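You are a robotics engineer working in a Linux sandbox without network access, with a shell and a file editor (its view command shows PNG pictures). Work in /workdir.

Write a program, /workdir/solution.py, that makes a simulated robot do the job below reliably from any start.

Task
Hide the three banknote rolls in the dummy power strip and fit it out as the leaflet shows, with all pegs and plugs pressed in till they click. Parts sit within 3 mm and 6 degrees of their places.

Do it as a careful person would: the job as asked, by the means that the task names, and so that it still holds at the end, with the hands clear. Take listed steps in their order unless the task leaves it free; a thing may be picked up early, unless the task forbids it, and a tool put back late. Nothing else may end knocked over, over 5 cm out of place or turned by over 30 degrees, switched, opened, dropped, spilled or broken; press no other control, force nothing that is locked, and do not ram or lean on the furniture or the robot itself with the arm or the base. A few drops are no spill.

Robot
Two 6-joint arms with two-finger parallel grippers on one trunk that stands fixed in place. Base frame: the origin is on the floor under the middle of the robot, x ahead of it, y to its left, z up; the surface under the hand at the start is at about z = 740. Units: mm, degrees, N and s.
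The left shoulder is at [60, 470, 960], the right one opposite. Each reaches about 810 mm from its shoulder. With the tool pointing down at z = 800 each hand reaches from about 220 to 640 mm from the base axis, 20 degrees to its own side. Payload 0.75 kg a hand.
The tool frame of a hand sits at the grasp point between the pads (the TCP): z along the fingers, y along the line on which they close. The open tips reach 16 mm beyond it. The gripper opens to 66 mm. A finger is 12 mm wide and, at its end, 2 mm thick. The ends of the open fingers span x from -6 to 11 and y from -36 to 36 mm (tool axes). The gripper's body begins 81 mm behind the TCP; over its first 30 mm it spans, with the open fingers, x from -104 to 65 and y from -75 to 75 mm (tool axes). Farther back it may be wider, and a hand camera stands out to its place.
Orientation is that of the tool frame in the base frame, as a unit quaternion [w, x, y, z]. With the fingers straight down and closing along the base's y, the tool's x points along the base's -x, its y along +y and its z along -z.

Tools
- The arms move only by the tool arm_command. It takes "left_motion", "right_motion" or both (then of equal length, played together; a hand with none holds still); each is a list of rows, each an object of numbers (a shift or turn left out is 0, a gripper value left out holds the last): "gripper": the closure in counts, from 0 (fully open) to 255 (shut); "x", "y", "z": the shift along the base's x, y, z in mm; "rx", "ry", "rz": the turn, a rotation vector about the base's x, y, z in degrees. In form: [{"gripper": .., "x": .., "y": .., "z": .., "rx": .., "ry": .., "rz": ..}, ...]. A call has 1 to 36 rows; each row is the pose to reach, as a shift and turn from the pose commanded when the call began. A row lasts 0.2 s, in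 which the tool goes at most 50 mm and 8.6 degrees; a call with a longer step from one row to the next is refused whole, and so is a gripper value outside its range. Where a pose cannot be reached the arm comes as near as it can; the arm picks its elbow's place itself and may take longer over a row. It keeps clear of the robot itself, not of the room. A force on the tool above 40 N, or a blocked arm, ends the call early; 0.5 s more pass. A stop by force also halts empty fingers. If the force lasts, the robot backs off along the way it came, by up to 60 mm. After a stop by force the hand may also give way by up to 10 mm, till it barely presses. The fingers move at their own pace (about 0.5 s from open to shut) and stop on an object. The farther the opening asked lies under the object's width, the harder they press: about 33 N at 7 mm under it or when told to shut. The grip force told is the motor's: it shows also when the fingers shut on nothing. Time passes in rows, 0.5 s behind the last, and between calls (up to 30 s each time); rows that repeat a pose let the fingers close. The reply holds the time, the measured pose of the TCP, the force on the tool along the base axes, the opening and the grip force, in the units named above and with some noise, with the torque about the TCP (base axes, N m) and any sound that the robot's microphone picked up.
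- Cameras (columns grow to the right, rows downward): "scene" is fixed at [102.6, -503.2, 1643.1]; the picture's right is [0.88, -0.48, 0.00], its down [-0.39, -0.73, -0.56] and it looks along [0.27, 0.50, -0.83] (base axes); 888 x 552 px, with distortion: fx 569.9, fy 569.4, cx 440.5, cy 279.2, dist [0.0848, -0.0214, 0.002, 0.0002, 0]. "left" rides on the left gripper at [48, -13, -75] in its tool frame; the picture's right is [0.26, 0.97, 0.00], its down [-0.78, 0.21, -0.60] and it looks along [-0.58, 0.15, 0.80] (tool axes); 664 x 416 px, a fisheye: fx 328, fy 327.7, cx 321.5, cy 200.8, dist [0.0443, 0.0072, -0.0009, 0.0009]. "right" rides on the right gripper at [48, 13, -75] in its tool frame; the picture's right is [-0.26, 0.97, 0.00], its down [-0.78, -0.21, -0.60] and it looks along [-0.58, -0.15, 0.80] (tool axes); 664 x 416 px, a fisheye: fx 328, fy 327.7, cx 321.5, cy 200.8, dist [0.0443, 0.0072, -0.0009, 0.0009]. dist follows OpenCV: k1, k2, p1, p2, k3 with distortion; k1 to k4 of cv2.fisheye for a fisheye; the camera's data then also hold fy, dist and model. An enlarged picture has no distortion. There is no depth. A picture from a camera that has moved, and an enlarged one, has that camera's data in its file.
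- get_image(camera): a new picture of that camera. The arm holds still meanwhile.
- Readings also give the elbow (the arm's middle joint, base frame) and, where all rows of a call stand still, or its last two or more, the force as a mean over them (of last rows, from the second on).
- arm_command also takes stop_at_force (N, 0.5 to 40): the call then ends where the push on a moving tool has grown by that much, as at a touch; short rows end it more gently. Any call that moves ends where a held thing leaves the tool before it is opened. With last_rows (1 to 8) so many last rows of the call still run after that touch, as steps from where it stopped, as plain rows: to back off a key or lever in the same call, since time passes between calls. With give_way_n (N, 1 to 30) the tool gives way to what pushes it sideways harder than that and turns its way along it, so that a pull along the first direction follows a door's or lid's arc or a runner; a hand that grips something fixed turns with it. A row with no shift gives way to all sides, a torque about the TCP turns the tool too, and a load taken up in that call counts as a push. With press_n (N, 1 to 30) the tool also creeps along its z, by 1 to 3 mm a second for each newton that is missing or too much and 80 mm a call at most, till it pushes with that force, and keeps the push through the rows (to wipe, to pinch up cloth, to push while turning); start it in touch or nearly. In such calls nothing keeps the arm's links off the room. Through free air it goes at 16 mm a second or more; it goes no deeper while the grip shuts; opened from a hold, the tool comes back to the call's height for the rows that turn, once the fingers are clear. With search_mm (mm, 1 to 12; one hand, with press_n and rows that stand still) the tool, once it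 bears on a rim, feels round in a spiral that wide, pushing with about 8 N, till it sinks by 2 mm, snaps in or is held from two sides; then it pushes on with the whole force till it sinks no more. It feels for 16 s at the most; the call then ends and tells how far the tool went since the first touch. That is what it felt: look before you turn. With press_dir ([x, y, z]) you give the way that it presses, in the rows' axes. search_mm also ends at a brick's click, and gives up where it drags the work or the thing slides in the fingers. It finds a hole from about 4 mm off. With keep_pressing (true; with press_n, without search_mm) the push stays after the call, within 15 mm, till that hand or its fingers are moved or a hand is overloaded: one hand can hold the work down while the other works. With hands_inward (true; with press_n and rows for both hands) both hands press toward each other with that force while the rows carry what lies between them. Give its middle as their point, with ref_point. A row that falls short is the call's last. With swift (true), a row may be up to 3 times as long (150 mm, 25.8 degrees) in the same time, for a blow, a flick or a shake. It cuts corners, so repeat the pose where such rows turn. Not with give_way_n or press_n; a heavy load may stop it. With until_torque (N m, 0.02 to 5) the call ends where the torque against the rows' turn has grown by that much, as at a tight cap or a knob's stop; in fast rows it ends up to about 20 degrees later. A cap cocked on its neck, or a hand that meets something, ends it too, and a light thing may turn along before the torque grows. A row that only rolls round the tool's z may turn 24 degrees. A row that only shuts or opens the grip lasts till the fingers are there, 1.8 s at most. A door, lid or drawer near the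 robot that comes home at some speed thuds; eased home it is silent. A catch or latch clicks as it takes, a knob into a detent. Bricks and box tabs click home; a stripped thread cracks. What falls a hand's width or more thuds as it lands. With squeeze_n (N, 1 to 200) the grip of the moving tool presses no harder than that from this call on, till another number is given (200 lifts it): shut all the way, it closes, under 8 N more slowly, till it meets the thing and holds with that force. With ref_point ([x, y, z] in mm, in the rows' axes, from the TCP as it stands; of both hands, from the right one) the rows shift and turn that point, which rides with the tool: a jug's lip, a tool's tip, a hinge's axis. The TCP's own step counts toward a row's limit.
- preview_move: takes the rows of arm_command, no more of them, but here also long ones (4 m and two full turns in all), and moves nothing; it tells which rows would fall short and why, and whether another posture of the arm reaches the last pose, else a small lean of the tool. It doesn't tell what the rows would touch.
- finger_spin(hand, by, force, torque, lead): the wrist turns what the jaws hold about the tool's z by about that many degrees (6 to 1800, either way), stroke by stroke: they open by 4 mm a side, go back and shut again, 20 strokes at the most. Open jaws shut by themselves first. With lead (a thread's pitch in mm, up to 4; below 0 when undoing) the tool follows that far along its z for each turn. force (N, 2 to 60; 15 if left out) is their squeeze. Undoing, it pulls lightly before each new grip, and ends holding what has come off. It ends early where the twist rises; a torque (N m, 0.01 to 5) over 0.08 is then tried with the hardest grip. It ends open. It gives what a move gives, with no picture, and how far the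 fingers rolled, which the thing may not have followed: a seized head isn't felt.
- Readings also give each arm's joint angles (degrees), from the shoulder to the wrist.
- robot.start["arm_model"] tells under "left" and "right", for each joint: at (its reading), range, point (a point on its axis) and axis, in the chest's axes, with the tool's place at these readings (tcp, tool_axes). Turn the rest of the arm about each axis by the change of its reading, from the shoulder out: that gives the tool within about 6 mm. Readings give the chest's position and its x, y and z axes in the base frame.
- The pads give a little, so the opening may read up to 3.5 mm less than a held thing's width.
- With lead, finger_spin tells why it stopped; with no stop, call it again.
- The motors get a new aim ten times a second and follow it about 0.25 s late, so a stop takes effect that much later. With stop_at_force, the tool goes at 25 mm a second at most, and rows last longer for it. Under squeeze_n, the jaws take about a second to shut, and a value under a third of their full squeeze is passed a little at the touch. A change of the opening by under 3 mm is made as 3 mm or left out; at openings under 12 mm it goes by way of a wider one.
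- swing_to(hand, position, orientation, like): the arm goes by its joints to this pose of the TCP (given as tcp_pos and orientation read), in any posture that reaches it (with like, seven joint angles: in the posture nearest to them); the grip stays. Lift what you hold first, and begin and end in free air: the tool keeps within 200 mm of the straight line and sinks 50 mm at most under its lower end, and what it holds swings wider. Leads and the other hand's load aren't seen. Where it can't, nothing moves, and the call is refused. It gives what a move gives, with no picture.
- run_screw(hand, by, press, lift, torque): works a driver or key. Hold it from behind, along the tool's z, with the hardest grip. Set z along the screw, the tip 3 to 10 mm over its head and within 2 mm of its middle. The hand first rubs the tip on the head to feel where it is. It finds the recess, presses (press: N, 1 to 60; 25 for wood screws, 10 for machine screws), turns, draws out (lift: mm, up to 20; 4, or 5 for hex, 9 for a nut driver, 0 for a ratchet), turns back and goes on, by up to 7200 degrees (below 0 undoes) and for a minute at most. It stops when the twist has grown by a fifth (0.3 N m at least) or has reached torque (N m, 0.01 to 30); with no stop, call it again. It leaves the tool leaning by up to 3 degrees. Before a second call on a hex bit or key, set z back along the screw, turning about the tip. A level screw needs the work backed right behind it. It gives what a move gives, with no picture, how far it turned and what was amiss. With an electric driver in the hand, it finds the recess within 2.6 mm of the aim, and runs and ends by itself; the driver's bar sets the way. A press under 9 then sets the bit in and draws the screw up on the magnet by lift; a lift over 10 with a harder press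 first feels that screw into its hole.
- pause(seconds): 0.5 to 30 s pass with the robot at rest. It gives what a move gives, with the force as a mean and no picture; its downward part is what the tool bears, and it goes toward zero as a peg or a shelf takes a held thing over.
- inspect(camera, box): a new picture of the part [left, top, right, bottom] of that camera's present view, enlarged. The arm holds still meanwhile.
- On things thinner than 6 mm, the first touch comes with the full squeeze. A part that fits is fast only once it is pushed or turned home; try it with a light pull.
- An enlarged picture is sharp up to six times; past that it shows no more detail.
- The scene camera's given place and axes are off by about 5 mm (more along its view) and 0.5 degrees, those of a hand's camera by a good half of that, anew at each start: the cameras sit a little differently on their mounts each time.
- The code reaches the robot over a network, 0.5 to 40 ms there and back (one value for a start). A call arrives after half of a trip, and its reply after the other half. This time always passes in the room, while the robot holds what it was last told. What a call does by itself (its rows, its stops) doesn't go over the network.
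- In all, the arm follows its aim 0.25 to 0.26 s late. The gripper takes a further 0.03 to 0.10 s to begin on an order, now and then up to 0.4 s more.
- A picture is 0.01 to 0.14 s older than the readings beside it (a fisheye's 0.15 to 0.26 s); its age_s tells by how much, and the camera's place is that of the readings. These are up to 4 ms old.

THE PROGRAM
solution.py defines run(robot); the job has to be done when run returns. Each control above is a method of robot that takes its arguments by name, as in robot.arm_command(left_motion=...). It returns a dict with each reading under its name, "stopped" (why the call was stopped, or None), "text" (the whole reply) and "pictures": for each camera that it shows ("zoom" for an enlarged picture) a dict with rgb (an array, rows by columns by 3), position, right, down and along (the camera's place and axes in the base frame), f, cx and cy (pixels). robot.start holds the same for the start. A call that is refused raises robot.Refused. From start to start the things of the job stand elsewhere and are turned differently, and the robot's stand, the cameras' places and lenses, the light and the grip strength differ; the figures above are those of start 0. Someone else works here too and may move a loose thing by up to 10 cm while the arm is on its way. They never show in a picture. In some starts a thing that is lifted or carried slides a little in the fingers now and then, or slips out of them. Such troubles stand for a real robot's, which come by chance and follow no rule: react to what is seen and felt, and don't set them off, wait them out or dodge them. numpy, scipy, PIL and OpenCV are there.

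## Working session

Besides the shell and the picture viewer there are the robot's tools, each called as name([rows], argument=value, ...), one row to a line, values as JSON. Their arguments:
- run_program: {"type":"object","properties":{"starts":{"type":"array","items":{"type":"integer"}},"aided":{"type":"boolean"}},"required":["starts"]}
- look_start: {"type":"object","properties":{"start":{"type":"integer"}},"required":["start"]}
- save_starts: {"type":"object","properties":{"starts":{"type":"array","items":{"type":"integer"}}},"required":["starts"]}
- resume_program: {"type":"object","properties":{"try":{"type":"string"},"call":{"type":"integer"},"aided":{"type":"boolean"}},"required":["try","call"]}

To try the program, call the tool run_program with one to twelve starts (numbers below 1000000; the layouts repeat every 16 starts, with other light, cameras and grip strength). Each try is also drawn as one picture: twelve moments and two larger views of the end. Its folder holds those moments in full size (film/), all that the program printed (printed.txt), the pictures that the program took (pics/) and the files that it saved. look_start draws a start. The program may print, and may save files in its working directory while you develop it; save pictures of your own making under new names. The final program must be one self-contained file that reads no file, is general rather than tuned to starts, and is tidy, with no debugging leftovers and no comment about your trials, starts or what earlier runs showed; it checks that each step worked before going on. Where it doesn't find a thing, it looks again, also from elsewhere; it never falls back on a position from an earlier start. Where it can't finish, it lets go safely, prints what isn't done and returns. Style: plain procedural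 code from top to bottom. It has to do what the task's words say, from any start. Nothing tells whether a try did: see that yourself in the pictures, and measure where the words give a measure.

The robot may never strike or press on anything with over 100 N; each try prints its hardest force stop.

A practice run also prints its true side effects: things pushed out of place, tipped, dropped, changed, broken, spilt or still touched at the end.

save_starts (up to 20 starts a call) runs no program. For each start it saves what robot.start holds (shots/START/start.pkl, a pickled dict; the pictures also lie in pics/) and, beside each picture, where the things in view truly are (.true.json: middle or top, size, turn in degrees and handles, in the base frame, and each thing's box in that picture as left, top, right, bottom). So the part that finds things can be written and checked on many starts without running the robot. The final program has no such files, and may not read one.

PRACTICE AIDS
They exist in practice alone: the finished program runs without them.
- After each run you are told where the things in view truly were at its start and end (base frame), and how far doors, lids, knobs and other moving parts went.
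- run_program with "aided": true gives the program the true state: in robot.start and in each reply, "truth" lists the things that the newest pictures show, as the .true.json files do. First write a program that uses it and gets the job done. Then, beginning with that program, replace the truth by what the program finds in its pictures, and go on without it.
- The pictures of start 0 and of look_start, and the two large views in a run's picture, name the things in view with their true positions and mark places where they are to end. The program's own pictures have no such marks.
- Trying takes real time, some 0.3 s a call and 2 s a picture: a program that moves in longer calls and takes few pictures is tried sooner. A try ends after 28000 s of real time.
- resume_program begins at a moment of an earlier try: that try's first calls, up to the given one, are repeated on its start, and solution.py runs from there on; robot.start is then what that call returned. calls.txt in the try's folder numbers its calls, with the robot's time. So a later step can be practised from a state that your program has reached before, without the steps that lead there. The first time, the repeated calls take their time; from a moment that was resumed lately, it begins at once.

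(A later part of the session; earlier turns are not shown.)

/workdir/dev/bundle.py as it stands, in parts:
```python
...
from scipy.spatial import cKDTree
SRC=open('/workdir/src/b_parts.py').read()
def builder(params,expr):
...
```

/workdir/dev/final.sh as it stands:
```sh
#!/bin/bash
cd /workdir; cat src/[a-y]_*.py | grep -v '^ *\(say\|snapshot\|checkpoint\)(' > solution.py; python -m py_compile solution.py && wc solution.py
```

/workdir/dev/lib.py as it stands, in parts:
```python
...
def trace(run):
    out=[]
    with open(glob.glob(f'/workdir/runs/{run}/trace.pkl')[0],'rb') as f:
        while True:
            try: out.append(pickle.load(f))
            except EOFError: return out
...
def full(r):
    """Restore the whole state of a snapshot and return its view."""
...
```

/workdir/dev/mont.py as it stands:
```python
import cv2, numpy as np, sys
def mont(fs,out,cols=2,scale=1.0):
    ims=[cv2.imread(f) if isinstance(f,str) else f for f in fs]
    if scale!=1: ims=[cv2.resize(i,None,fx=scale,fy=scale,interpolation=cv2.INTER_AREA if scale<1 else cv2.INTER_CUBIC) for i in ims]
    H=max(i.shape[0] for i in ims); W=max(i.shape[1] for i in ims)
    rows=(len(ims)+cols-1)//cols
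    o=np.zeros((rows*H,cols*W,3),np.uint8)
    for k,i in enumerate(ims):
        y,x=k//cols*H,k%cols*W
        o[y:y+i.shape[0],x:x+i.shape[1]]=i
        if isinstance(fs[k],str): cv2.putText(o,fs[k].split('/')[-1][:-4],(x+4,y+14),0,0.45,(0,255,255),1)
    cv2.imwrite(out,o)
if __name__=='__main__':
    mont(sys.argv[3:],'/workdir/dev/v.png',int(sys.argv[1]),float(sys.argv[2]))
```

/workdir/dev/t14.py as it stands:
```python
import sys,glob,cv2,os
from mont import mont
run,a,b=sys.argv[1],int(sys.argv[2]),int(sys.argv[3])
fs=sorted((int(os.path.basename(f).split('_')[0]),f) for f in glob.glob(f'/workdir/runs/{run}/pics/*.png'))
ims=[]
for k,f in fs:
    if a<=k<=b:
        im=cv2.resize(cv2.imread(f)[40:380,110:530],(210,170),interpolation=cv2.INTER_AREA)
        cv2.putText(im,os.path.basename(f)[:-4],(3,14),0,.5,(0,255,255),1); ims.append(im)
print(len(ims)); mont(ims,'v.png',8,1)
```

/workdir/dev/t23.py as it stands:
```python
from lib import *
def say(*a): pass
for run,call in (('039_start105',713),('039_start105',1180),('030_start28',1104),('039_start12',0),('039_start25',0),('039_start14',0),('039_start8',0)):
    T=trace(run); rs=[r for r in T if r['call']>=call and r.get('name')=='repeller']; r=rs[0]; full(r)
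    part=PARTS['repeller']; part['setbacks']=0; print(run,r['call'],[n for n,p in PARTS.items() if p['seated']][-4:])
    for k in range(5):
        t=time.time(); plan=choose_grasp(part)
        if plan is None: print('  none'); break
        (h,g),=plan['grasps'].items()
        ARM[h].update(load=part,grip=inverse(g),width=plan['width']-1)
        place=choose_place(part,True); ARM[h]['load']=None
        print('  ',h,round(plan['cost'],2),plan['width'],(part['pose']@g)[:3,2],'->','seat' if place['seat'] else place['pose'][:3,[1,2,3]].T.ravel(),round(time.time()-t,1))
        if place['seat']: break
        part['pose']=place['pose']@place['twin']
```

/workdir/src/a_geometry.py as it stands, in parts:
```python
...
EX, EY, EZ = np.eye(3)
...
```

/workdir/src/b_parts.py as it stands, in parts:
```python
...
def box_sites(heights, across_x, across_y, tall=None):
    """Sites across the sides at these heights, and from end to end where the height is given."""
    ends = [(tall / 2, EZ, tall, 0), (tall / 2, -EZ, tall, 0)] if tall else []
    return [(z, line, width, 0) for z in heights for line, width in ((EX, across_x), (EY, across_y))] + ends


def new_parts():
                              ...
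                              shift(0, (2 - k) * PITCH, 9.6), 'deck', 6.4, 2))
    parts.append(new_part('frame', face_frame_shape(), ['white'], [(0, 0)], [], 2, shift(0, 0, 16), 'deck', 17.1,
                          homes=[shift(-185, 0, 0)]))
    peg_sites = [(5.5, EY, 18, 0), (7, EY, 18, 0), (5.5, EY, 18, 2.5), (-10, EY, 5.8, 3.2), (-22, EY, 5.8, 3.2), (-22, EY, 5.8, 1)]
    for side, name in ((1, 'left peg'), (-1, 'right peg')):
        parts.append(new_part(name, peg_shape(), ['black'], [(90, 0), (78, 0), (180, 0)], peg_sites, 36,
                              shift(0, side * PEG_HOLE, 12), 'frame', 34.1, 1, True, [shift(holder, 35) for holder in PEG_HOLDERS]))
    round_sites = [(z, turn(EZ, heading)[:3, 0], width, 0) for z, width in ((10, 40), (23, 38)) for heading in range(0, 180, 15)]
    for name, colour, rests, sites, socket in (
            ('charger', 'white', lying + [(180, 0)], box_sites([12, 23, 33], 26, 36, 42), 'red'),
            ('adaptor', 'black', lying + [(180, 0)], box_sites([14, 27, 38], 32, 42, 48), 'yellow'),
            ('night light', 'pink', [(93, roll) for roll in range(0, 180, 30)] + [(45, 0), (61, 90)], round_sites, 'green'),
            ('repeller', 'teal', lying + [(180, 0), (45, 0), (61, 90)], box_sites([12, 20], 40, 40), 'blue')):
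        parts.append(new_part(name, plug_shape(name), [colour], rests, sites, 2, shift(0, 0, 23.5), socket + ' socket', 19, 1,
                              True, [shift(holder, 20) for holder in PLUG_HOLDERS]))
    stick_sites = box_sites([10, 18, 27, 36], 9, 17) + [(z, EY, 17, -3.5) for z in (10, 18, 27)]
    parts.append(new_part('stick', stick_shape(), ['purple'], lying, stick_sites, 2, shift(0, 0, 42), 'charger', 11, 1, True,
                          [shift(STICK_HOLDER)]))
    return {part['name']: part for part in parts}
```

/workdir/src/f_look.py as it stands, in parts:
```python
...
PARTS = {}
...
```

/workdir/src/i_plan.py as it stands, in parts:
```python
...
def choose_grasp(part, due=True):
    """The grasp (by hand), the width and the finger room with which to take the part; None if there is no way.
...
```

```bash
cd /workdir; cat src/j_*.py
```

```text
# ---------------------------------------------------------------- taking a part
# Long parts are carried by both hands. Each hand keeps its own estimate (grip) of the part's pose in it.

STEADY = spread(0.1, 0.05, 0.1, 0.1, 0.2, 0.1)
SLID = spread(2.5, 0.5, 2.5, 2, 7, 2)
SIGHT_LINE = block_shape(((-4.2, -4.2, 0), (4.2, 4.2, 80)))


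def drawn_back(tool, gap):
    """The tool's pose lifted by the gap, square to the line on which the fingers close."""
    return shift(gap * unit(EZ - tool[2, 1] * tool[:3, 1])) @ tool


def opening_for(width, room):
    return np.clip(width + max(4, room + 2), 13, 66)


def approach(goals, width=None):
    """Take the hands to their goals through free air."""
    if len(goals) == 1:
        clear_for(*next(iter(goals.items())))
    follow({hand: route(hand, goal) for hand, goal in goals.items()}, width)


def watch(part, hands):
    """Sharpen the pose of a lying part with each hand's camera, and make sure that it still lies there that way."""
    for hand in hands:
        view, screens = look(hand, part), screens_for(part)
        observe(part, view)
        _, seen, quality = rating(part, part['pose'], [view], screens)
        say('   there', part['name'], seen, quality)
        if seen > 0.25 and quality < 0.55 and part['sites']:
            result = fitted(part, [view], part['pose'], screens, LEANING)
            say('   refit', result['quality'], step_between(part['pose'], result['pose']))
            if result['quality'] > max(0.65, quality + 0.2):
                part['pose'], part['doubt'], quality = result['pose'], result['doubt'], result['quality']
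                observe(part, view)
        snapshot('watch', view, hand=hand, name=part['name'])
        if seen > 0.25 and quality < 0.4:
            lose(part)
            raise Setback('it is not where it was')
        crosswise = part['pose'] @ turn(EZ, 90)
        if part['square'] and rating(part, crosswise, [view], screens)[0] > rating(part, part['pose'], [view], screens)[0] + 100:
            part['pose'] = part['last'] = crosswise
            raise Setback('it lies crosswise')


def take(part, plan):
    """Go down round the part, shut the fingers on it and lift it."""
    grasps, opening = plan['grasps'], opening_for(plan['width'], plan['room'])
    spots = dict.fromkeys(grasps, PINCH)
    clear = 9 + apply(part['pose'], part['points'])[:, 2].max() - min(apply(part['pose'] @ grasp, PINCH)[2] for grasp in grasps.values())

    def goals(gap):
        return {hand: drawn_back(part['pose'] @ grasp, gap) for hand, grasp in grasps.items()}

    approach(goals(clear + 25), opening)
    watch(part, grasps)
    straight(goals(clear))
    settle(goals(clear), spots, 0.8, 3)
    watch(part, grasps)
    settle(goals(clear), spots, 0.6, 3)
    straight(goals(3), pace=0.4)
    miss = settle(goals(0), spots, 0.6)
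    say('   miss', miss, [step_between(tool_pose(h), g) for h, g in goals(0).items()])
    if miss > 2:
        raise Setback('the fingers did not get round it')
    grips = {hand: inverse(tool_pose(hand)) @ part['pose'] for hand in grasps}
    set_width(grasps, 0, squeeze_n=12 if part['name'].startswith('roll') else 200)
    say('   widths', [ARM[hand]['width'] for hand in grasps], plan['width'])
    if any(abs(ARM[hand]['width'] + 1 - plan['width']) > 3 + 0.08 * plan['width'] for hand in grasps):
        set_width(grasps, opening)
        raise Setback('the fingers did not shut on it as planned')
    for hand, grasp in grasps.items():
        error = step_between(frame(), shift(-PINCH) @ grips[hand] @ grasp @ shift(PINCH))
        ARM[hand].update({'load': part, 'grip': motion(PINCH, error * (1, 0, 1, 0.5, 1, 0.3)) @ inverse(grasp),
                          'grip doubt': spread(0.8, 0.4, 0.8, 2, 2.5, 2) * (1 + 10 * plan['skew']) + roll_doubt(part, grips[hand]) / 2})
    part.update(seated=False, pressed=0, clicked=0)
    straight({hand: shift(0, 0, max(25, part['depth'] + 10)) @ tool_pose(hand) for hand in grasps}, pace=0.5)
    look_at_load(part)


def load_screens(view):
    """What hides the held part, and the line of sight to a peg's hole, which looks like the peg's tip."""
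    part = ARM[view['camera']]['load']
    hole = seat_pose(part)[:3, 3]
    sight = unit(view['pose'][:3, 3] - hole)
    across = unit(np.cross(sight, EX))
    return screens_for(part) + [(SIGHT_LINE, frame(np.c_[across, np.cross(sight, across), sight], hole))] * part['name'].endswith('peg')


def fit_grip(view, grip, doubt):
    """Fit the held part, from this grip and doubt (in tool axes). Returns its merit, quality, grip and doubt."""
    part, tool = ARM[view['camera']]['load'], tool_pose(view['camera'])
    axes, pivot, screens = np.kron(np.eye(2), tool[:3, :3]), apply(tool, PINCH), load_screens(view)
    covariance = axes @ doubt @ axes.T
    step, information, _, _ = fit([view], [(part['shape'], tool @ grip)], screens, pivot, covariance)
    pose = motion(pivot, step) @ tool @ grip
    worth, _, quality = rating(part, pose, [view], screens)
    return worth, quality, inverse(tool) @ pose, axes.T @ narrowed(covariance, tempered(information, 0.2, 0.3)) @ axes


def slid_grips(view):
    """The grips to which the held part has most likely slid between the pads."""
    arm, tool = ARM[view['camera']], tool_pose(view['camera'])
    part, pinch = arm['load'], apply(tool, PINCH)
    screens, view = screens_before(view, pinch, part['radius'] + 30, load_screens(view))
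    grips = [motion(PINCH, np.r_[x, 0, z, 0, angle, 0]) @ arm['grip']
             for x, z, angle in grid(range(-20, 21, 5), range(-5, 21, 5), range(-30, 31, 15) if part['sites'] else [0])]
    merits = [merit(*agreement(view, [(part['shape'], tool @ grip)], screens, 2 * pixels_per_mm(view, pinch)))[0] for grip in grips]
    return [grips[k] for k in np.argsort(merits)[-5:]]


def displacement(part, a, b):
    """By how much the part's points differ between two poses, at the most."""
    return length(apply(a, part['points']) - apply(b, part['points'])).max()


def look_at_load(part, under=None):
    """Look with each hand that holds the part, for its pose in the hand and for the part under its seat.

    Returns how far (mm) its pose in the hands has changed.
    """
    changes = []
    for hand in holders(part):
        arm = ARM[hand]
        say('   width', arm['width'])
        if arm['width'] < 2:
            raise Setback('it slipped out of the fingers')
        view = look(hand, under)
        best = steady = fit_grip(view, arm['grip'], arm['grip doubt'] + STEADY)
        if steady[1] < 0.8:
            slid = max((fit_grip(view, grip, SLID) for grip in [arm['grip']] + slid_grips(view)), key=lambda found: found[0])
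            if slid[0] > steady[0] and slid[1] > steady[1] + 0.06 + 0.018 * displacement(part, slid[2], steady[2]):
                best = slid
        changes.append(displacement(part, best[2], arm['grip']))
        say('   grip', hand, steady[1], best[1], step_between(shift(-PINCH) @ arm['grip'], shift(-PINCH) @ best[2]))
        arm['grip'], arm['grip doubt'] = best[2:]
        place_view(hand, view)
        if under is not None:
            observe(under, view)
        snapshot('load', view, hand=hand, name=part['name'])
    return max(changes)


def let_go(part, room):
    """Open the hands that hold the part and draw them back."""
    hands = holders(part)
    part['pose'] = part['last'] = tool_pose(hands[0]) @ ARM[hands[0]]['grip']
    part['doubt'] = spread(1.5, 3)
    relax(hands)
    for hand in hands:
        ARM[hand]['load'] = None
    set_width(hands, opening_for(ARM[hands[0]]['width'] + 1, room))
    straight({hand: drawn_back(tool_pose(hand), 35) for hand in hands}, pace=0.4)


# ---------------------------------------------------------------- putting it in its place
# The hands steer the lowest point of the part, as that is what has to find its way in.

# For each approach to a seat: how far it is aimed toward the shoulder and across, and how far a round plug is twisted.
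AIMS = ((0.3, 0, 0), (0.7, 0, 0), (0.8, 0.6, 5), (0.8, -0.6, -5), (1.3, 0, 10), (0, 0, -10),
        (0.8, 1.1, 15), (0.8, -1.1, -15), (-0.5, 0, 0))


def place_goals(part, place, gap, aside=(0, 0)):
    pose = shift(aside, gap) @ (seat_pose(part) if place['seat'] else place['pose']) @ place['twin']
    return {hand: pose @ inverse(ARM[hand]['grip']) for hand in holders(part)}


def lead_spots(part, place):
    """For each hand, the point that it steers, in the tool's frame."""
    spots = {}
    for hand in holders(part):
        grip = ARM[hand]['grip']
        if not part['sites']:
            point = apply(inverse(grip), PINCH) * EY
        elif place['seat'] and part['under']:
            point = part['points'][:, 2].min() * EZ
        else:
            point = part['middle']
        spots[hand] = apply(grip, point)
    return spots


def height_over(part, place):
    say('     over', misses(place_goals(part, place, 0), lead_spots(part, place)))
    return misses(place_goals(part, place, 0), lead_spots(part, place))[:, 2].max()


def check_load(part, place):
    if look_at_load(part, PARTS.get(part['under']) if place['seat'] else None) > 5:
        raise Setback('it slid in the fingers')


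def hover(part, place, depth):
    """Carry the held part to just above its place."""
    goals = place_goals(part, place, depth + 30)
    if len(goals) == 1:
        approach(goals)
    else:
        rise = max(0, 80 - part['pose'][2, 3])
        straight({hand: shift(0, 0, rise) @ tool_pose(hand) for hand in goals}, pace=0.6)
        straight(place_goals(part, place, 80 - (seat_pose(part) if place['seat'] else place['pose'])[2, 3]), pace=0.6)
    check_load(part, place)
    straight(place_goals(part, place, depth + 12), pace=0.5)
    settle(place_goals(part, place, depth + 12), lead_spots(part, place), 0.6, 3)
    check_load(part, place)
    settle(place_goals(part, place, depth + 4), lead_spots(part, place), 0.5, 3)


def touch_down(part, place, aside):
    """Lower the part onto the mouth of its seat and lean on it a little. Returns whether it went in."""
    depth, hand = part['depth'], holders(part)[0]
    for gap in depth - np.array([0.5, 2.5, 4.5, 5.5])[:4 - part['clicks']]:
        nudge(place_goals(part, place, gap, aside), lead_spots(part, place), False)
        if height_over(part, place) < depth - 2.8:
            return True
    for push in (8, 14) if part['clicks'] else ():
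        nudge(place_goals(part, place, depth - push, 0.5 * aside - (push - 1.5) * skid(hand)), lead_spots(part, place), False)
        if height_over(part, place) < depth - 2.8 - 0.05 * push:
            return True
    return False


def enter(part, place):
    """Feel the part into the mouth of its seat; when it lands on the rim, look again and try a little aside.

    A hand that bears on something skids away from its shoulder, so the first aims lie on the near side.
    """
    depth, twin = part['depth'], place['twin']
    outward = unit(sum(skid(hand) for hand in holders(part)))
    for k, (near, across, twist) in enumerate(AIMS):
        if k and part['round']:
            place['twin'] = twin @ turn(EZ, twist)
            straight(place_goals(part, place, depth + 5), pace=0.5)
        elif k:
            nudge(place_goals(part, place, depth + 3), lead_spots(part, place), False)
        if k % 3 < 2:
            check_load(part, place)
        aside = (across * outward[::-1] * (1, -1) - near * outward) * (0.5 if part['round'] else 1)
        settle(place_goals(part, place, depth + 1.2, aside), lead_spots(part, place), 0.25, 6)
        say('   settle', k, misses(place_goals(part, place, depth + 1.2, aside), lead_spots(part, place)), aside)
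        if touch_down(part, place, aside):
            return
    raise Setback('it does not go into its seat')


def sink(part, place):
    """Lower the part until it is down or sticks, or as far as the fingers have room."""
    floor = place['lift']
    for gap in np.r_[np.arange(height_over(part, place) - 5, floor, -5), floor - 1, floor - 1]:
        nudge(place_goals(part, place, gap), lead_spots(part, place), False)
        if height_over(part, place) > gap + 4 and part['clicks'] and gap < part['depth'] - 10:
            break


def drive_home(part, place):
    """Press the held part into its seat, if the fingers have room to follow it."""
    check_load(part, place)
    hand = holders(part)[0]
    part['pressed'] += 1
    if place['lift'] < 1.5:
        bear_down(part, hand, place_goals(part, place, 0)[hand], lead_spots(part, place)[hand])


def stand_in_seat(part, height):
    """Take the part to stand in its seat at about this height."""
    part['pose'] = part['last'] = shift(0, 0, max(0, height)) @ seat_pose(part)
    if part['clicks']:
        part['doubt'] = spread(0.6, 0.6, 2.5, 1, 1, 1) if part['clicked'] else spread(1.5, 1.5, 3.5, 6, 6, 2)
    else:
        part['doubt'] = spread(1.5, 3 if part['sites'] else 0.7)


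def put(part, due):
    """Put the held part in its seat if it is due and the grip allows that, else down on the way.

    Returns whether it went to its seat.
    """
    place = choose_place(part, due)
    say('   place', place['seat'], place['room'], place['lift'])
    hover(part, place, part['depth'] if place['seat'] else 0)
    part['clicked'] = 0
    if place['seat'] and not part['name'].startswith('roll'):
        enter(part, place)
    else:
        check_load(part, place)
        settle(place_goals(part, place, max(place['lift'], part['depth'] * place['seat']) + 1.5), lead_spots(part, place), 0.5, 4)
    sink(part, place)
    if place['seat'] and part['clicks'] and not part['clicked']:
        drive_home(part, place)
    height = height_over(part, place)
    let_go(part, place['room'])
    if place['seat']:
        stand_in_seat(part, height * (part['clicks'] and not part['clicked']))
    return place['seat']


def press_home(part):
    """Press on the part's top with the fingertips. Returns the hand that did it."""
    top, maps = part['points'][:, 2].max() * EZ, room_maps(part)
    width = 14.0 if part['under'].endswith('socket') else 0.0
    tilts, yaws = grid(range(-55, 56, 5), range(0, 360, 15)).T
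    tips = np.c_[PINCH[0] - np.clip(tilts, -5, 5), 0 * tilts, 16 + 0 * tilts]
    tools = np.array([turn(EZ, yaw) @ turn(EY, tilt) @ DOWNWARD @ shift(-tip) for tilt, yaw, tip in zip(tilts, yaws, tips)])
    costs = np.array([tool_costs(hand, shift(apply(seat_pose(part), top)) @ tools, np.array(width), maps)[0] for hand in HANDS])
    costs += np.abs(tilts) / 40 + part['pressed'] // 2 * RANDOM.uniform(0, 0.4, costs.shape)
    k, best = np.unravel_index(np.argmin(costs), costs.shape)
    if costs[k, best] == np.inf:
        raise Setback('no hand can press on it')
    hand, spots = HANDS[k], {HANDS[k]: tips[best]}
    say('   thumb', hand, tilts[best], yaws[best], costs[k, best])

    def goals(gap):
        return {hand: shift(apply(part['pose'], top) + gap * EZ) @ tools[best]}

    approach(goals(30), 45)
    watch(part, [hand])
    say('   stands', off_seat(part, part['pose']))
    straight(goals(10), width=width, pace=0.5)
    for gap in (5, 2):
        settle(goals(gap), spots, 0.7, 3)
    nudge(goals(-1), spots, False)
    say('   touch', misses(goals(0), spots))
    part['pressed'] += 1
    bear_down(part, hand, shift(apply(seat_pose(part), top)) @ tools[best], tips[best])
    stand_in_seat(part, 0 if part['clicked'] else 4)
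    straight(goals(35), width=50, pace=0.5)
    return hand
```

```bash
cd /workdir/dev; export OMP_NUM_THREADS=1; cat > t24.py <<'EOF'
from lib import *
def say(*a): pass
T=trace('030_start28'); rs=[r for r in T if r['call']>=1104 and r.get('name')=='repeller']; r=rs[0]; full(r)
part=PARTS['repeller']; print(part['pose'].round(2))
for sb in range(4):
    part['setbacks']=sb
    plan=choose_grasp(part)
    if plan is None: print(sb,'none'); continue
    (h,g),=plan['grasps'].items()
    print(sb,h,plan['cost'],plan['width'],plan['room'],plan['skew'],(part['pose']@g)[:3,2],(part['pose']@g)[:3,1])
EOF
python t24.py; python t14.py 030_start28 1102 1116
```

```text
[[   0.07   -0.      1.    -81.55]
 [   1.      0.     -0.07 -278.25]
 [  -0.      1.      0.     20.05]
 [   0.      0.      0.      1.  ]]
0 none
1 none
2 right 12.773347226798002 40 -8 False [ 0. -0. -1.] [-0.07 -1.    0.  ]
3 right 15.450549051888492 40 -12 False [-0.76  0.05 -0.65] [-0.07 -1.    0.  ]
4
```

View /workdir/dev/v.png

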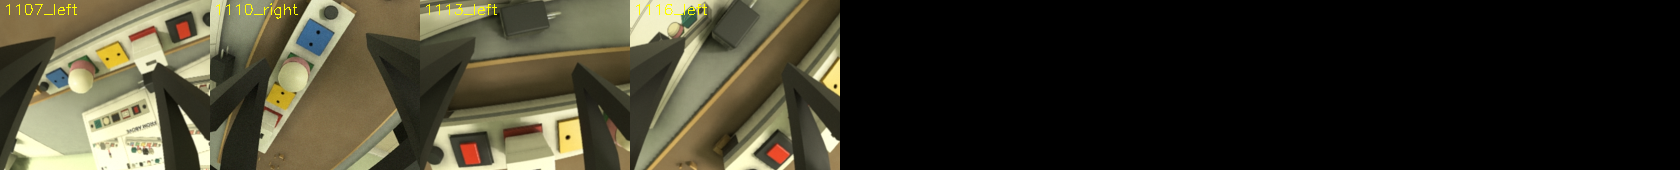

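```bash
cd /workdir/dev; export OMP_NUM_THREADS=1; python - <<'EOF'
import re
p='/workdir/src/b_parts.py'; s=open(p).read()
a="""    for name, colour, rests, sites, socket in (
"""
b="""    square_sites = box_sites([12, 20], 40, 40) + [(15, line, 40, -8) for line in (EX, EY)]
    for name, colour, rests, sites, socket in (
"""
assert s.count(a)==1; s=s.replace(a,b)
a="[(180, 0), (45, 0), (61, 90)], box_sites([12, 20], 40, 40), 'blue')"
assert s.count(a)==1; s=s.replace(a,"[(180, 0), (45, 0), (61, 90)], square_sites, 'blue')")
open(p,'w').write(s)
EOF
head -12 lib.py; python t24.py; python t23.py
```

```text
import pickle,sys,glob,json,time,os
sys.path.insert(0,'/workdir/dev')
for _f in sorted(glob.glob('/workdir/src/[a-y]_*.py')):
    exec(compile(open(_f).read(),_f,'exec'))
np.set_printoptions(suppress=True,precision=2,linewidth=200)
def load(run):
    return pickle.load(open(f'/workdir/runs/{run}/log.pkl','rb'))
def draw(view,bodies,others=[],scale=1,box=None,gamma=1):
    im=(255*(view['rgb'][...,::-1]/255)**gamma).astype(np.uint8); o=np.zeros(2)
    if box is not None:
        box=[max(0,int(b)) for b in box]; im=im[box[1]:box[3],box[0]:box[2]]; o=np.array(box[:2])
    im=cv2.resize(im,None,fx=scale,fy=scale,interpolation=cv2.INTER_CUBIC)
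[[   0.07   -0.      1.    -81.55]
 [   1.      0.     -0.07 -278.25]
 [  -0.      1.      0.     20.05]
 [   0.      0.      0.      1.  ]]
0 right 2.8005434966714464 40 8 False [-0.42  0.03 -0.91] [ 0.07  1.   -0.  ]
1 right 3.1209445602513366 40 8 False [-0.42  0.03 -0.91] [ 0.07  1.   -0.  ]
2 right 2.890381201230342 40 8 False [-0.42  0.03 -0.91] [ 0.07  1.   -0.  ]
3 right 3.3673828709844207 40 8 False [-0.42  0.03 -0.91] [ 0.07  1.   -0.  ]
039_start105 715 ['blue socket', 'frame', 'left peg', 'right peg']
   right 7.15 40 [ 0.7  -0.11 -0.71] -> [  -1.     0.     0.     0.     0.    -1.  -150.  -160.    29.7] 0.6
   left 4.32 40 [ 0.   -0.71 -0.71] -> [   1.     -0.      0.     -0.     -1.      0.   -180.    -77.06   19.7 ] 0.5
   right 1.59 40 [ 0.    0.57 -0.82] -> seat 0.5
039_start105 1183 ['right peg', 'charger', 'adaptor', 'night light']
   right 5.21 40 [ 0.07  0.07 -1.  ] -> [   0.      0.      1.     -0.     -1.      0.   -150.   -147.05   19.7 ] 0.5
   right 3.59 40 [-0.    0.5  -0.87] -> seat 0.4
030_start28 1110 ['left peg', 'right peg', 'charger', 'night light']
   right 2.8 40 [-0.42  0.03 -0.91] -> seat 0.6
039_start12 909 ['right peg', 'charger', 'adaptor', 'night light']
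   right 1.52 40 [-0.56  0.09 -0.82] -> seat 0.6
039_start25 1022 ['right peg', 'charger', 'adaptor', 'night light']
   right 2.62 40 [-0.49  0.07 -0.87] -> seat 0.4
039_start14 1030 ['right peg', 'charger', 'adaptor', 'night light']
   right 2.38 40 [ 0.47 -0.16 -0.87] -> seat 0.5
039_start8 953 ['right peg', 'charger', 'adaptor', 'night light']
   right 1.19 40 [ 0.53 -0.46 -0.72] -> seat 0.5
```

```bash
cd /workdir; dev/final.sh; python dev/unused.py; grep -n "say(\|snapshot(\|checkpoint(\|truth\|open(\|pickle" solution.py; cp solution.py old/final2.py; rm -rf old/src_final2; cp -r src old/src_final2; cat src/e_*.py
```

```text
  2479  15844 121390 solution.py
unused top ['run']
undefined in goals {'part', 'grasps'}
undefined in goals {'part', 'hand', 'best', 'top', 'tools'}
undefined in gap {'part'}
['down', 'along', 'position', 'fy', 'cx', 'cy', 'fisheye', 'radial', 'arm_model', 'point', 'at', 'tcp', '_orientation', '_tcp_pos', 'wrench', '_ft_force', '_moment', 'x', 'y', 'z', 'rx', 'ry', 'rz', 'text', 'heard', 'snap', 'click', 'gripper', 'stopped', 'check', 'start', 'parking']


# ---------------------------------------------------------------- where the hands truly are
# The readings err by the stand's place, by joint offsets, by the joints' flex under gravity and by a small
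# local rest. A Kalman filter learns these errors from every picture of a hand's camera.

ROBOT = {}
PLACE, OFFSETS, FLEX, LOCAL = (slice(k, k + 6) for k in range(0, 24, 6))
ERROR_MEANS = np.r_[np.zeros(12), 0, -0.3, 0.5, 1.7, 1.7, 0, np.zeros(6)]
ERROR_SIGMAS = np.r_[8, 7, 7, 0.3, 0.3, 0.5, 0.9, 0.9, 0.8, 2.3, 1.4, 2.5, 0, 0.7, 0.7, 0.8, 1, 0, 0.9, 0.9, 0.9, 0.25, 0.25, 0.25]


def levers(hand, q):
    """The lever of the hand's weight about each joint, as a share of a link's length."""
    pose, axes, points = chain(hand, q)
    return -np.cross(axes, apply(pose, (0, 0, -110)) - points)[:, 2] / 300


def stand_pose(hand):
    return motion(np.zeros(3), ARM[hand]['error'][PLACE]) @ ROBOT['stand']


def bent(hand, q):
    error = ARM[hand]['error']
    return q + error[OFFSETS] + error[FLEX] * levers(hand, q)


def tool_pose(hand, q=None):
    """The true pose of the tool in the board's frame, for the joint readings q or else the present ones."""
    q = ARM[hand]['joints'] if q is None else q
    return nudged(stand_pose(hand) @ forward(hand, bent(hand, q)), ARM[hand]['error'][LOCAL])


def joints_for(hand, pose):
    true = backward(hand, inverse(stand_pose(hand)) @ nudged(pose, -ARM[hand]['error'][LOCAL]))
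    q = true
    for _ in range(3):
        q = q + true - bent(hand, q)
    return q


def carried(lever):
    """How a step about one point reads about another point, which lies the lever away from it."""
    return np.block([[np.eye(3), np.radians(np.cross(np.eye(3), lever)).T], [np.zeros((3, 3)), np.eye(3)]])


def error_slopes(hand, point):
    """The tool's step about the point per unit of each error."""
    q = ARM[hand]['joints']
    joints = jacobian(hand, bent(hand, q), apply(inverse(stand_pose(hand)), point))
    return np.hstack([carried(point), joints, joints * levers(hand, q), carried(point - tool_pose(hand)[:3, 3])])


def add_doubt(hand, which, mm, degrees):
    ARM[hand]['doubt'][which, which] += spread(mm, degrees)


def take_readings(reply):
    ROBOT['clock'] = reply['clock']
    for hand in HANDS:
        arm, q = ARM[hand], read_joints(hand, reply)
        keep = np.ones(24)
        keep[LOCAL] = np.exp(-length(q - arm['joints']) / 40)
        arm['error'] = arm['error'] * keep
        arm['doubt'] = arm['doubt'] * np.outer(keep, keep) + np.diag((1 - keep ** 2) * ERROR_SIGMAS ** 2)
        arm['joints'], arm['width'] = q, reply[hand + '_grip_width']
        arm['wrench'] = np.r_[reply.get(hand + '_mean force', reply[hand + '_ft_force']), 1000 * np.array(reply[hand + '_moment'])]


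def learn_arms(start):
    for hand in HANDS:
        learn_links(hand, start)
        q = read_joints(hand, start)
        ARM[hand].update(joints=q, aim=q + sag(hand, q), error=ERROR_MEANS, doubt=np.diag(ERROR_SIGMAS ** 2), load=None,
                         camera=inverse(forward(hand, q)) @ new_view(start['pictures'][hand])['pose'],
                         width=start[hand + '_grip_width'])


def gripper_bodies(pose, width):
    return [(PALM, pose)] + [(FINGERS[side], pose @ shift(0, side * width / 2, 0)) for side in (-1, 1)]


def link_bodies(hand, q):
    _, axes, points = chain(hand, bent(hand, q))
    bodies = [(LENS, tool_pose(hand, q))]
    for start, end in ((points[1], points[2]), (points[2], points[3])):
        along = unit(end - start)
        bodies.append((LINK, stand_pose(hand) @ frame(np.c_[along, axes[1], np.cross(along, axes[1])], start)))
    return bodies


def robot_bodies(camera):
    """What of the robot can stand in the way of that camera."""
    bodies = [(STAND, ROBOT['stand'])]
    for hand in HANDS:
        bodies += gripper_bodies(tool_pose(hand), ARM[hand]['width'])[camera == hand:]
        bodies += link_bodies(hand, ARM[hand]['joints']) if camera != hand else []
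    return bodies


# ---------------------------------------------------------------- moving the arms
# A joint stays put until its aim leads it by more than its friction, so each aim is set that much ahead.

FRICTION = np.array([0.18, 0.17, 0.38, 0.15, 0.27, 0.21])
LOAD_FRICTION = np.array([0, 0.63, 0.13, 0, 0, 0])
CREEP = np.array([0.1, 0.02, 0.15, 0.04, 0.12, 0.1])
SAG = np.array([0, -0.75, -0.3, 0, 0, 0])
ROW_KEYS = ('x', 'y', 'z', 'rx', 'ry', 'rz')


class Setback(Exception):
    """A step did not work out, so the hands back off and it is taken up anew."""


def call(control, **arguments):
    """Use a control of the robot, take its readings and put a click that it heard down to the part in work."""
    try:
        reply = getattr(ROBOT['api'], control)(**arguments)
    except ROBOT['api'].Refused as refusal:
        raise Setback(str(refusal))
    heard = ' '.join(line for line in reply['text'].splitlines() if line.startswith('heard'))
    if ROBOT['work'] is not None:
        ROBOT['work']['clicked'] += 'snap' in heard or 'click' in heard
    if control == 'arm_command':
        take_readings(reply)
    return reply


def sag(hand, q):
    return SAG * levers(hand, q)


def play(hand, q=None):
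    """By how much each joint's aim may differ from it before it moves."""
    return FRICTION + LOAD_FRICTION * np.abs(levers(hand, ARM[hand]['joints'] if q is None else q))


def lead(hand):
    """By how much each joint's aim is ahead of it."""
    arm = ARM[hand]
    return arm['aim'] - arm['joints'] - sag(hand, arm['joints'])


def idle_lead(hand):
    return lead(hand).clip(-play(hand), play(hand))


def learn_lead(hand, before, gain):
    """After a move in free air, the joints that turned are at the end of their play and the others within it."""
    turned = ARM[hand]['joints'] - before
    surely = np.clip((np.abs(turned) - CREEP * play(hand)) / 0.3, 0, 1)
    ARM[hand]['aim'] = ARM[hand]['aim'] + gain * (surely * np.sign(turned) * play(hand) * (1 - CREEP)
                                                  + (1 - surely) * idle_lead(hand) - lead(hand))


def closure(width):
    """The gripper's counts for an opening."""
    return int(round(np.interp(width, [0, 5.9, 18.9, 35, 50, 66], [255, 230, 180, 120, 60, 0])))


def command(poses, width=None, **options):
    """Send each hand its list of aims, given as poses in the robot's base frame. Returns why it stopped, or None."""
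    for first in range(0, len(next(iter(poses.values()))), 36):
        for hand, path in poses.items():
            start = forward(hand, ARM[hand]['aim'])
            rows = [dict(zip(ROW_KEYS, step_between(start, pose).round(3).tolist())) for pose in path[first:first + 36]]
            if width is not None:
                rows[0]['gripper'] = closure(width)
            options[hand + '_motion'] = rows
        stopped = call('arm_command', **options)['stopped']
        for hand, path in poses.items():
            ARM[hand]['aim'] = ARM[hand]['joints'] if stopped else backward(hand, path[first:first + 36][-1])
        if stopped and 'left the tool' in stopped:
            raise Setback('it slipped out of the fingers')
        if stopped:
            return stopped
    return None


def follow(paths, width=None, pace=1.0):
    """Take each hand through its joint waypoints, in free air."""
    aims, before = {}, {}
    for hand, path in paths.items():
        q, ahead, aims[hand] = ARM[hand]['joints'], lead(hand).clip(-play(hand), play(hand)) / play(hand), [ARM[hand]['aim']]
        for goal in path:
            ahead = np.where(np.abs(goal - q) > 0.03, np.sign(goal - q), ahead)
            aims[hand] += [p + sag(hand, p) + ahead * play(hand, p) for p in np.linspace(q, goal, 2 + int(length(goal - q) / 8))]
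            q = goal
        before[hand] = np.where((q - ARM[hand]['joints']) * ahead > 1.5, ahead, 0)
    spans = {}
    for hand, path in aims.items():
        poses = [forward(hand, aim) for aim in path]
        spans[hand] = np.cumsum([0] + [1e-6 + max(*distance(a, b) / (40, 7), np.abs(p - q).max() / 7)
                                       for a, b, p, q in zip(poses, poses[1:], path, path[1:])])
    longest = max(span[-1] for span in spans.values()) / pace
    speeds = np.minimum(1, 0.2 * np.minimum(2 * np.arange(1, 4 + int(longest + 1)), np.arange(3 + int(longest + 1), 0, -1)))
    shares = np.r_[np.cumsum(speeds) / speeds.sum(), 1, 1]
    stopped = command({hand: [forward(hand, np.array([np.interp(share * spans[hand][-1], spans[hand], column)
                                                      for column in np.transpose(aims[hand])])) for share in shares]
                       for hand in paths}, width)
    if stopped:
        raise Setback(stopped)
    for hand in paths:
        learn_lead(hand, ARM[hand]['joints'] - before[hand], 1)


def straight(goals, **options):
    """Move each tool on a straight line to its goal."""
    steps = {hand: step_between(tool_pose(hand), goal) for hand, goal in goals.items()}
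    count = 1 + int(max(length(step) for step in steps.values()) / 15)
    follow({hand: [joints_for(hand, nudged(tool_pose(hand), step * k / count)) for k in range(1, count + 1)]
            for hand, step in steps.items()}, **options)


def nudge(goals, spots, free=True):
    """Bring a spot of each tool (in its own frame) to where it is at the goal, by a pure shift of the aim.

    Small turns of the aim are not followed well, so the shift is solved from how the joints take up their play.
    """
    poses, before = {}, {hand: ARM[hand]['joints'] for hand in goals}
    for hand, goal in goals.items():
        q, ahead, spot, slack = before[hand], lead(hand), apply(tool_pose(hand), spots[hand]), play(hand)
        wanted = apply(goal, spots[hand]) - spot
        slopes = jacobian(hand, bent(hand, q), apply(inverse(stand_pose(hand)), spot))[:3]
        turns = np.linalg.inv(jacobian(hand, ARM[hand]['aim']))[:, :3]
        wanted, offsets = wanted * min(1, 15 / (length(wanted) + 1e-6)), np.zeros((1, 3))
        for scatter in (4 + length(wanted) / 2) * 0.62 ** np.arange(12):
            offsets = np.vstack([offsets, offsets[RANDOM.integers(len(offsets), size=400)] + scatter * RANDOM.normal(size=(400, 3))])
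            after = ahead + offsets @ turns.T
            moves = after - (1 - CREEP) * after.clip(-slack, slack)
            costs = length((moves @ slopes.T - wanted) * (1, 1, 0.5)) ** 2 + 0.15 * length(moves * length(slopes.T))
            costs += 0.002 * length(offsets) ** 2 / (1 + length(wanted))
            offsets = offsets[np.argsort(costs)[:10]]
        poses[hand] = [shift(offsets[0]) @ forward(hand, ARM[hand]['aim'])] * 4
    stopped = command(poses)
    for hand in goals if free and not stopped else ():
        learn_lead(hand, before[hand], 0.6)
    return not stopped


def misses(goals, spots):
    return np.array([apply(tool_pose(hand), spots[hand]) - apply(goal, spots[hand]) for hand, goal in goals.items()])


def settle(goals, spots, tolerance, tries=5):
    """Nudge the spots until each is within the tolerance of its goal; a miss in height counts less."""
    for _ in range(tries):
        off = [hand for hand, miss in zip(goals, misses(goals, spots)) if length(miss * (1, 1, 0.35)) > tolerance]
        if not off or not nudge({hand: goals[hand] for hand in off}, spots):
            break
    return length(misses(goals, spots) * (1, 1, 0.35)).max()


def set_width(hands, width, **options):
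    command({hand: [forward(hand, ARM[hand]['aim'])] * 4 for hand in hands}, width, **options)


# ---------------------------------------------------------------- pushing
# Under a push each joint lags behind its aim, by its torque over its stiffness (N m per degree).

STIFFNESS = np.radians([110, 240, 215, 50, 50, 10])
# For each push: its force, and to which side it leans.
PUSHES = ((4, 0), (8, 0), (12, 0), (15, 0), (18, 0), (20, 0), (21, 1), (22, -1), (23, 1), (24, -1), (25, 0), (26, 1), (27, -1),
          (28, 0), (30, 0))


def skid(hand):
    """How far (x, y) the tool skids for each mm that its aim goes below what it bears on."""
    slopes = jacobian(hand, ARM[hand]['joints'])[:3]
    compliance = slopes / STIFFNESS @ slopes[2]
    return compliance[:2] / compliance[2]


def relax(hands):
    """Take back what the aims lead by, so that the hands stop pushing."""
    aims = {hand: ARM[hand]['aim'] - lead(hand) + 0.5 * idle_lead(hand) for hand in hands}
    command({hand: [forward(hand, aim) for aim in np.linspace(ARM[hand]['aim'], aims[hand], 6)[[1, 2, 3, 4, 5, 5]]] for hand in hands})


def bear_down(part, hand, goal, spot):
    """Push a spot of the tool down toward its goal, harder and harder until the part clicks.

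    The aims make up for the lag, so that the tool keeps its place and its turn. The harder pushes lean to either side
    in turn, which rights a plug that stands cocked on its pins.
    """
    lean = (4 if part['under'].endswith('socket') else 1.5) * (-1) ** part['pressed'] * EY
    clicked, torques, trim = part['clicked'], np.zeros(6), np.zeros(6)
    for force, side in PUSHES:
        q, miss = ARM[hand]['joints'], misses({hand: goal}, {hand: spot})[0]
        say('   push', force, side * lean[1], 'before: read', ARM[hand]['wrench'][:3], 'off', miss, step_between(goal, tool_pose(hand))[3:])
        if part['clicked'] > clicked or miss[2] < -7 or length(miss[:2]) > 9:
            break
        level = shift(side * lean / 2 + miss[2] * EZ) @ goal
        trim = np.clip(trim + 0.6 * torques.any() * (joints_for(hand, level) - q), -2, 2)
        torques = np.degrees((side * lean - force * EZ) @ jacobian(hand, q, apply(forward(hand, q), spot))[:3]) / 1000
        wanted = joints_for(hand, shift(-EZ) @ level)
        aim = wanted + trim + sag(hand, q) + torques / STIFFNESS + play(hand) * np.tanh((wanted - q) / 0.12)
        if command({hand: [forward(hand, p) for p in np.linspace(ARM[hand]['aim'], aim, 4)[[1, 2, 3, 3, 3, 3]]]}):
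            break
    relax([hand])
    for other in HANDS:
        add_doubt(other, PLACE, 1, 0.1)
```

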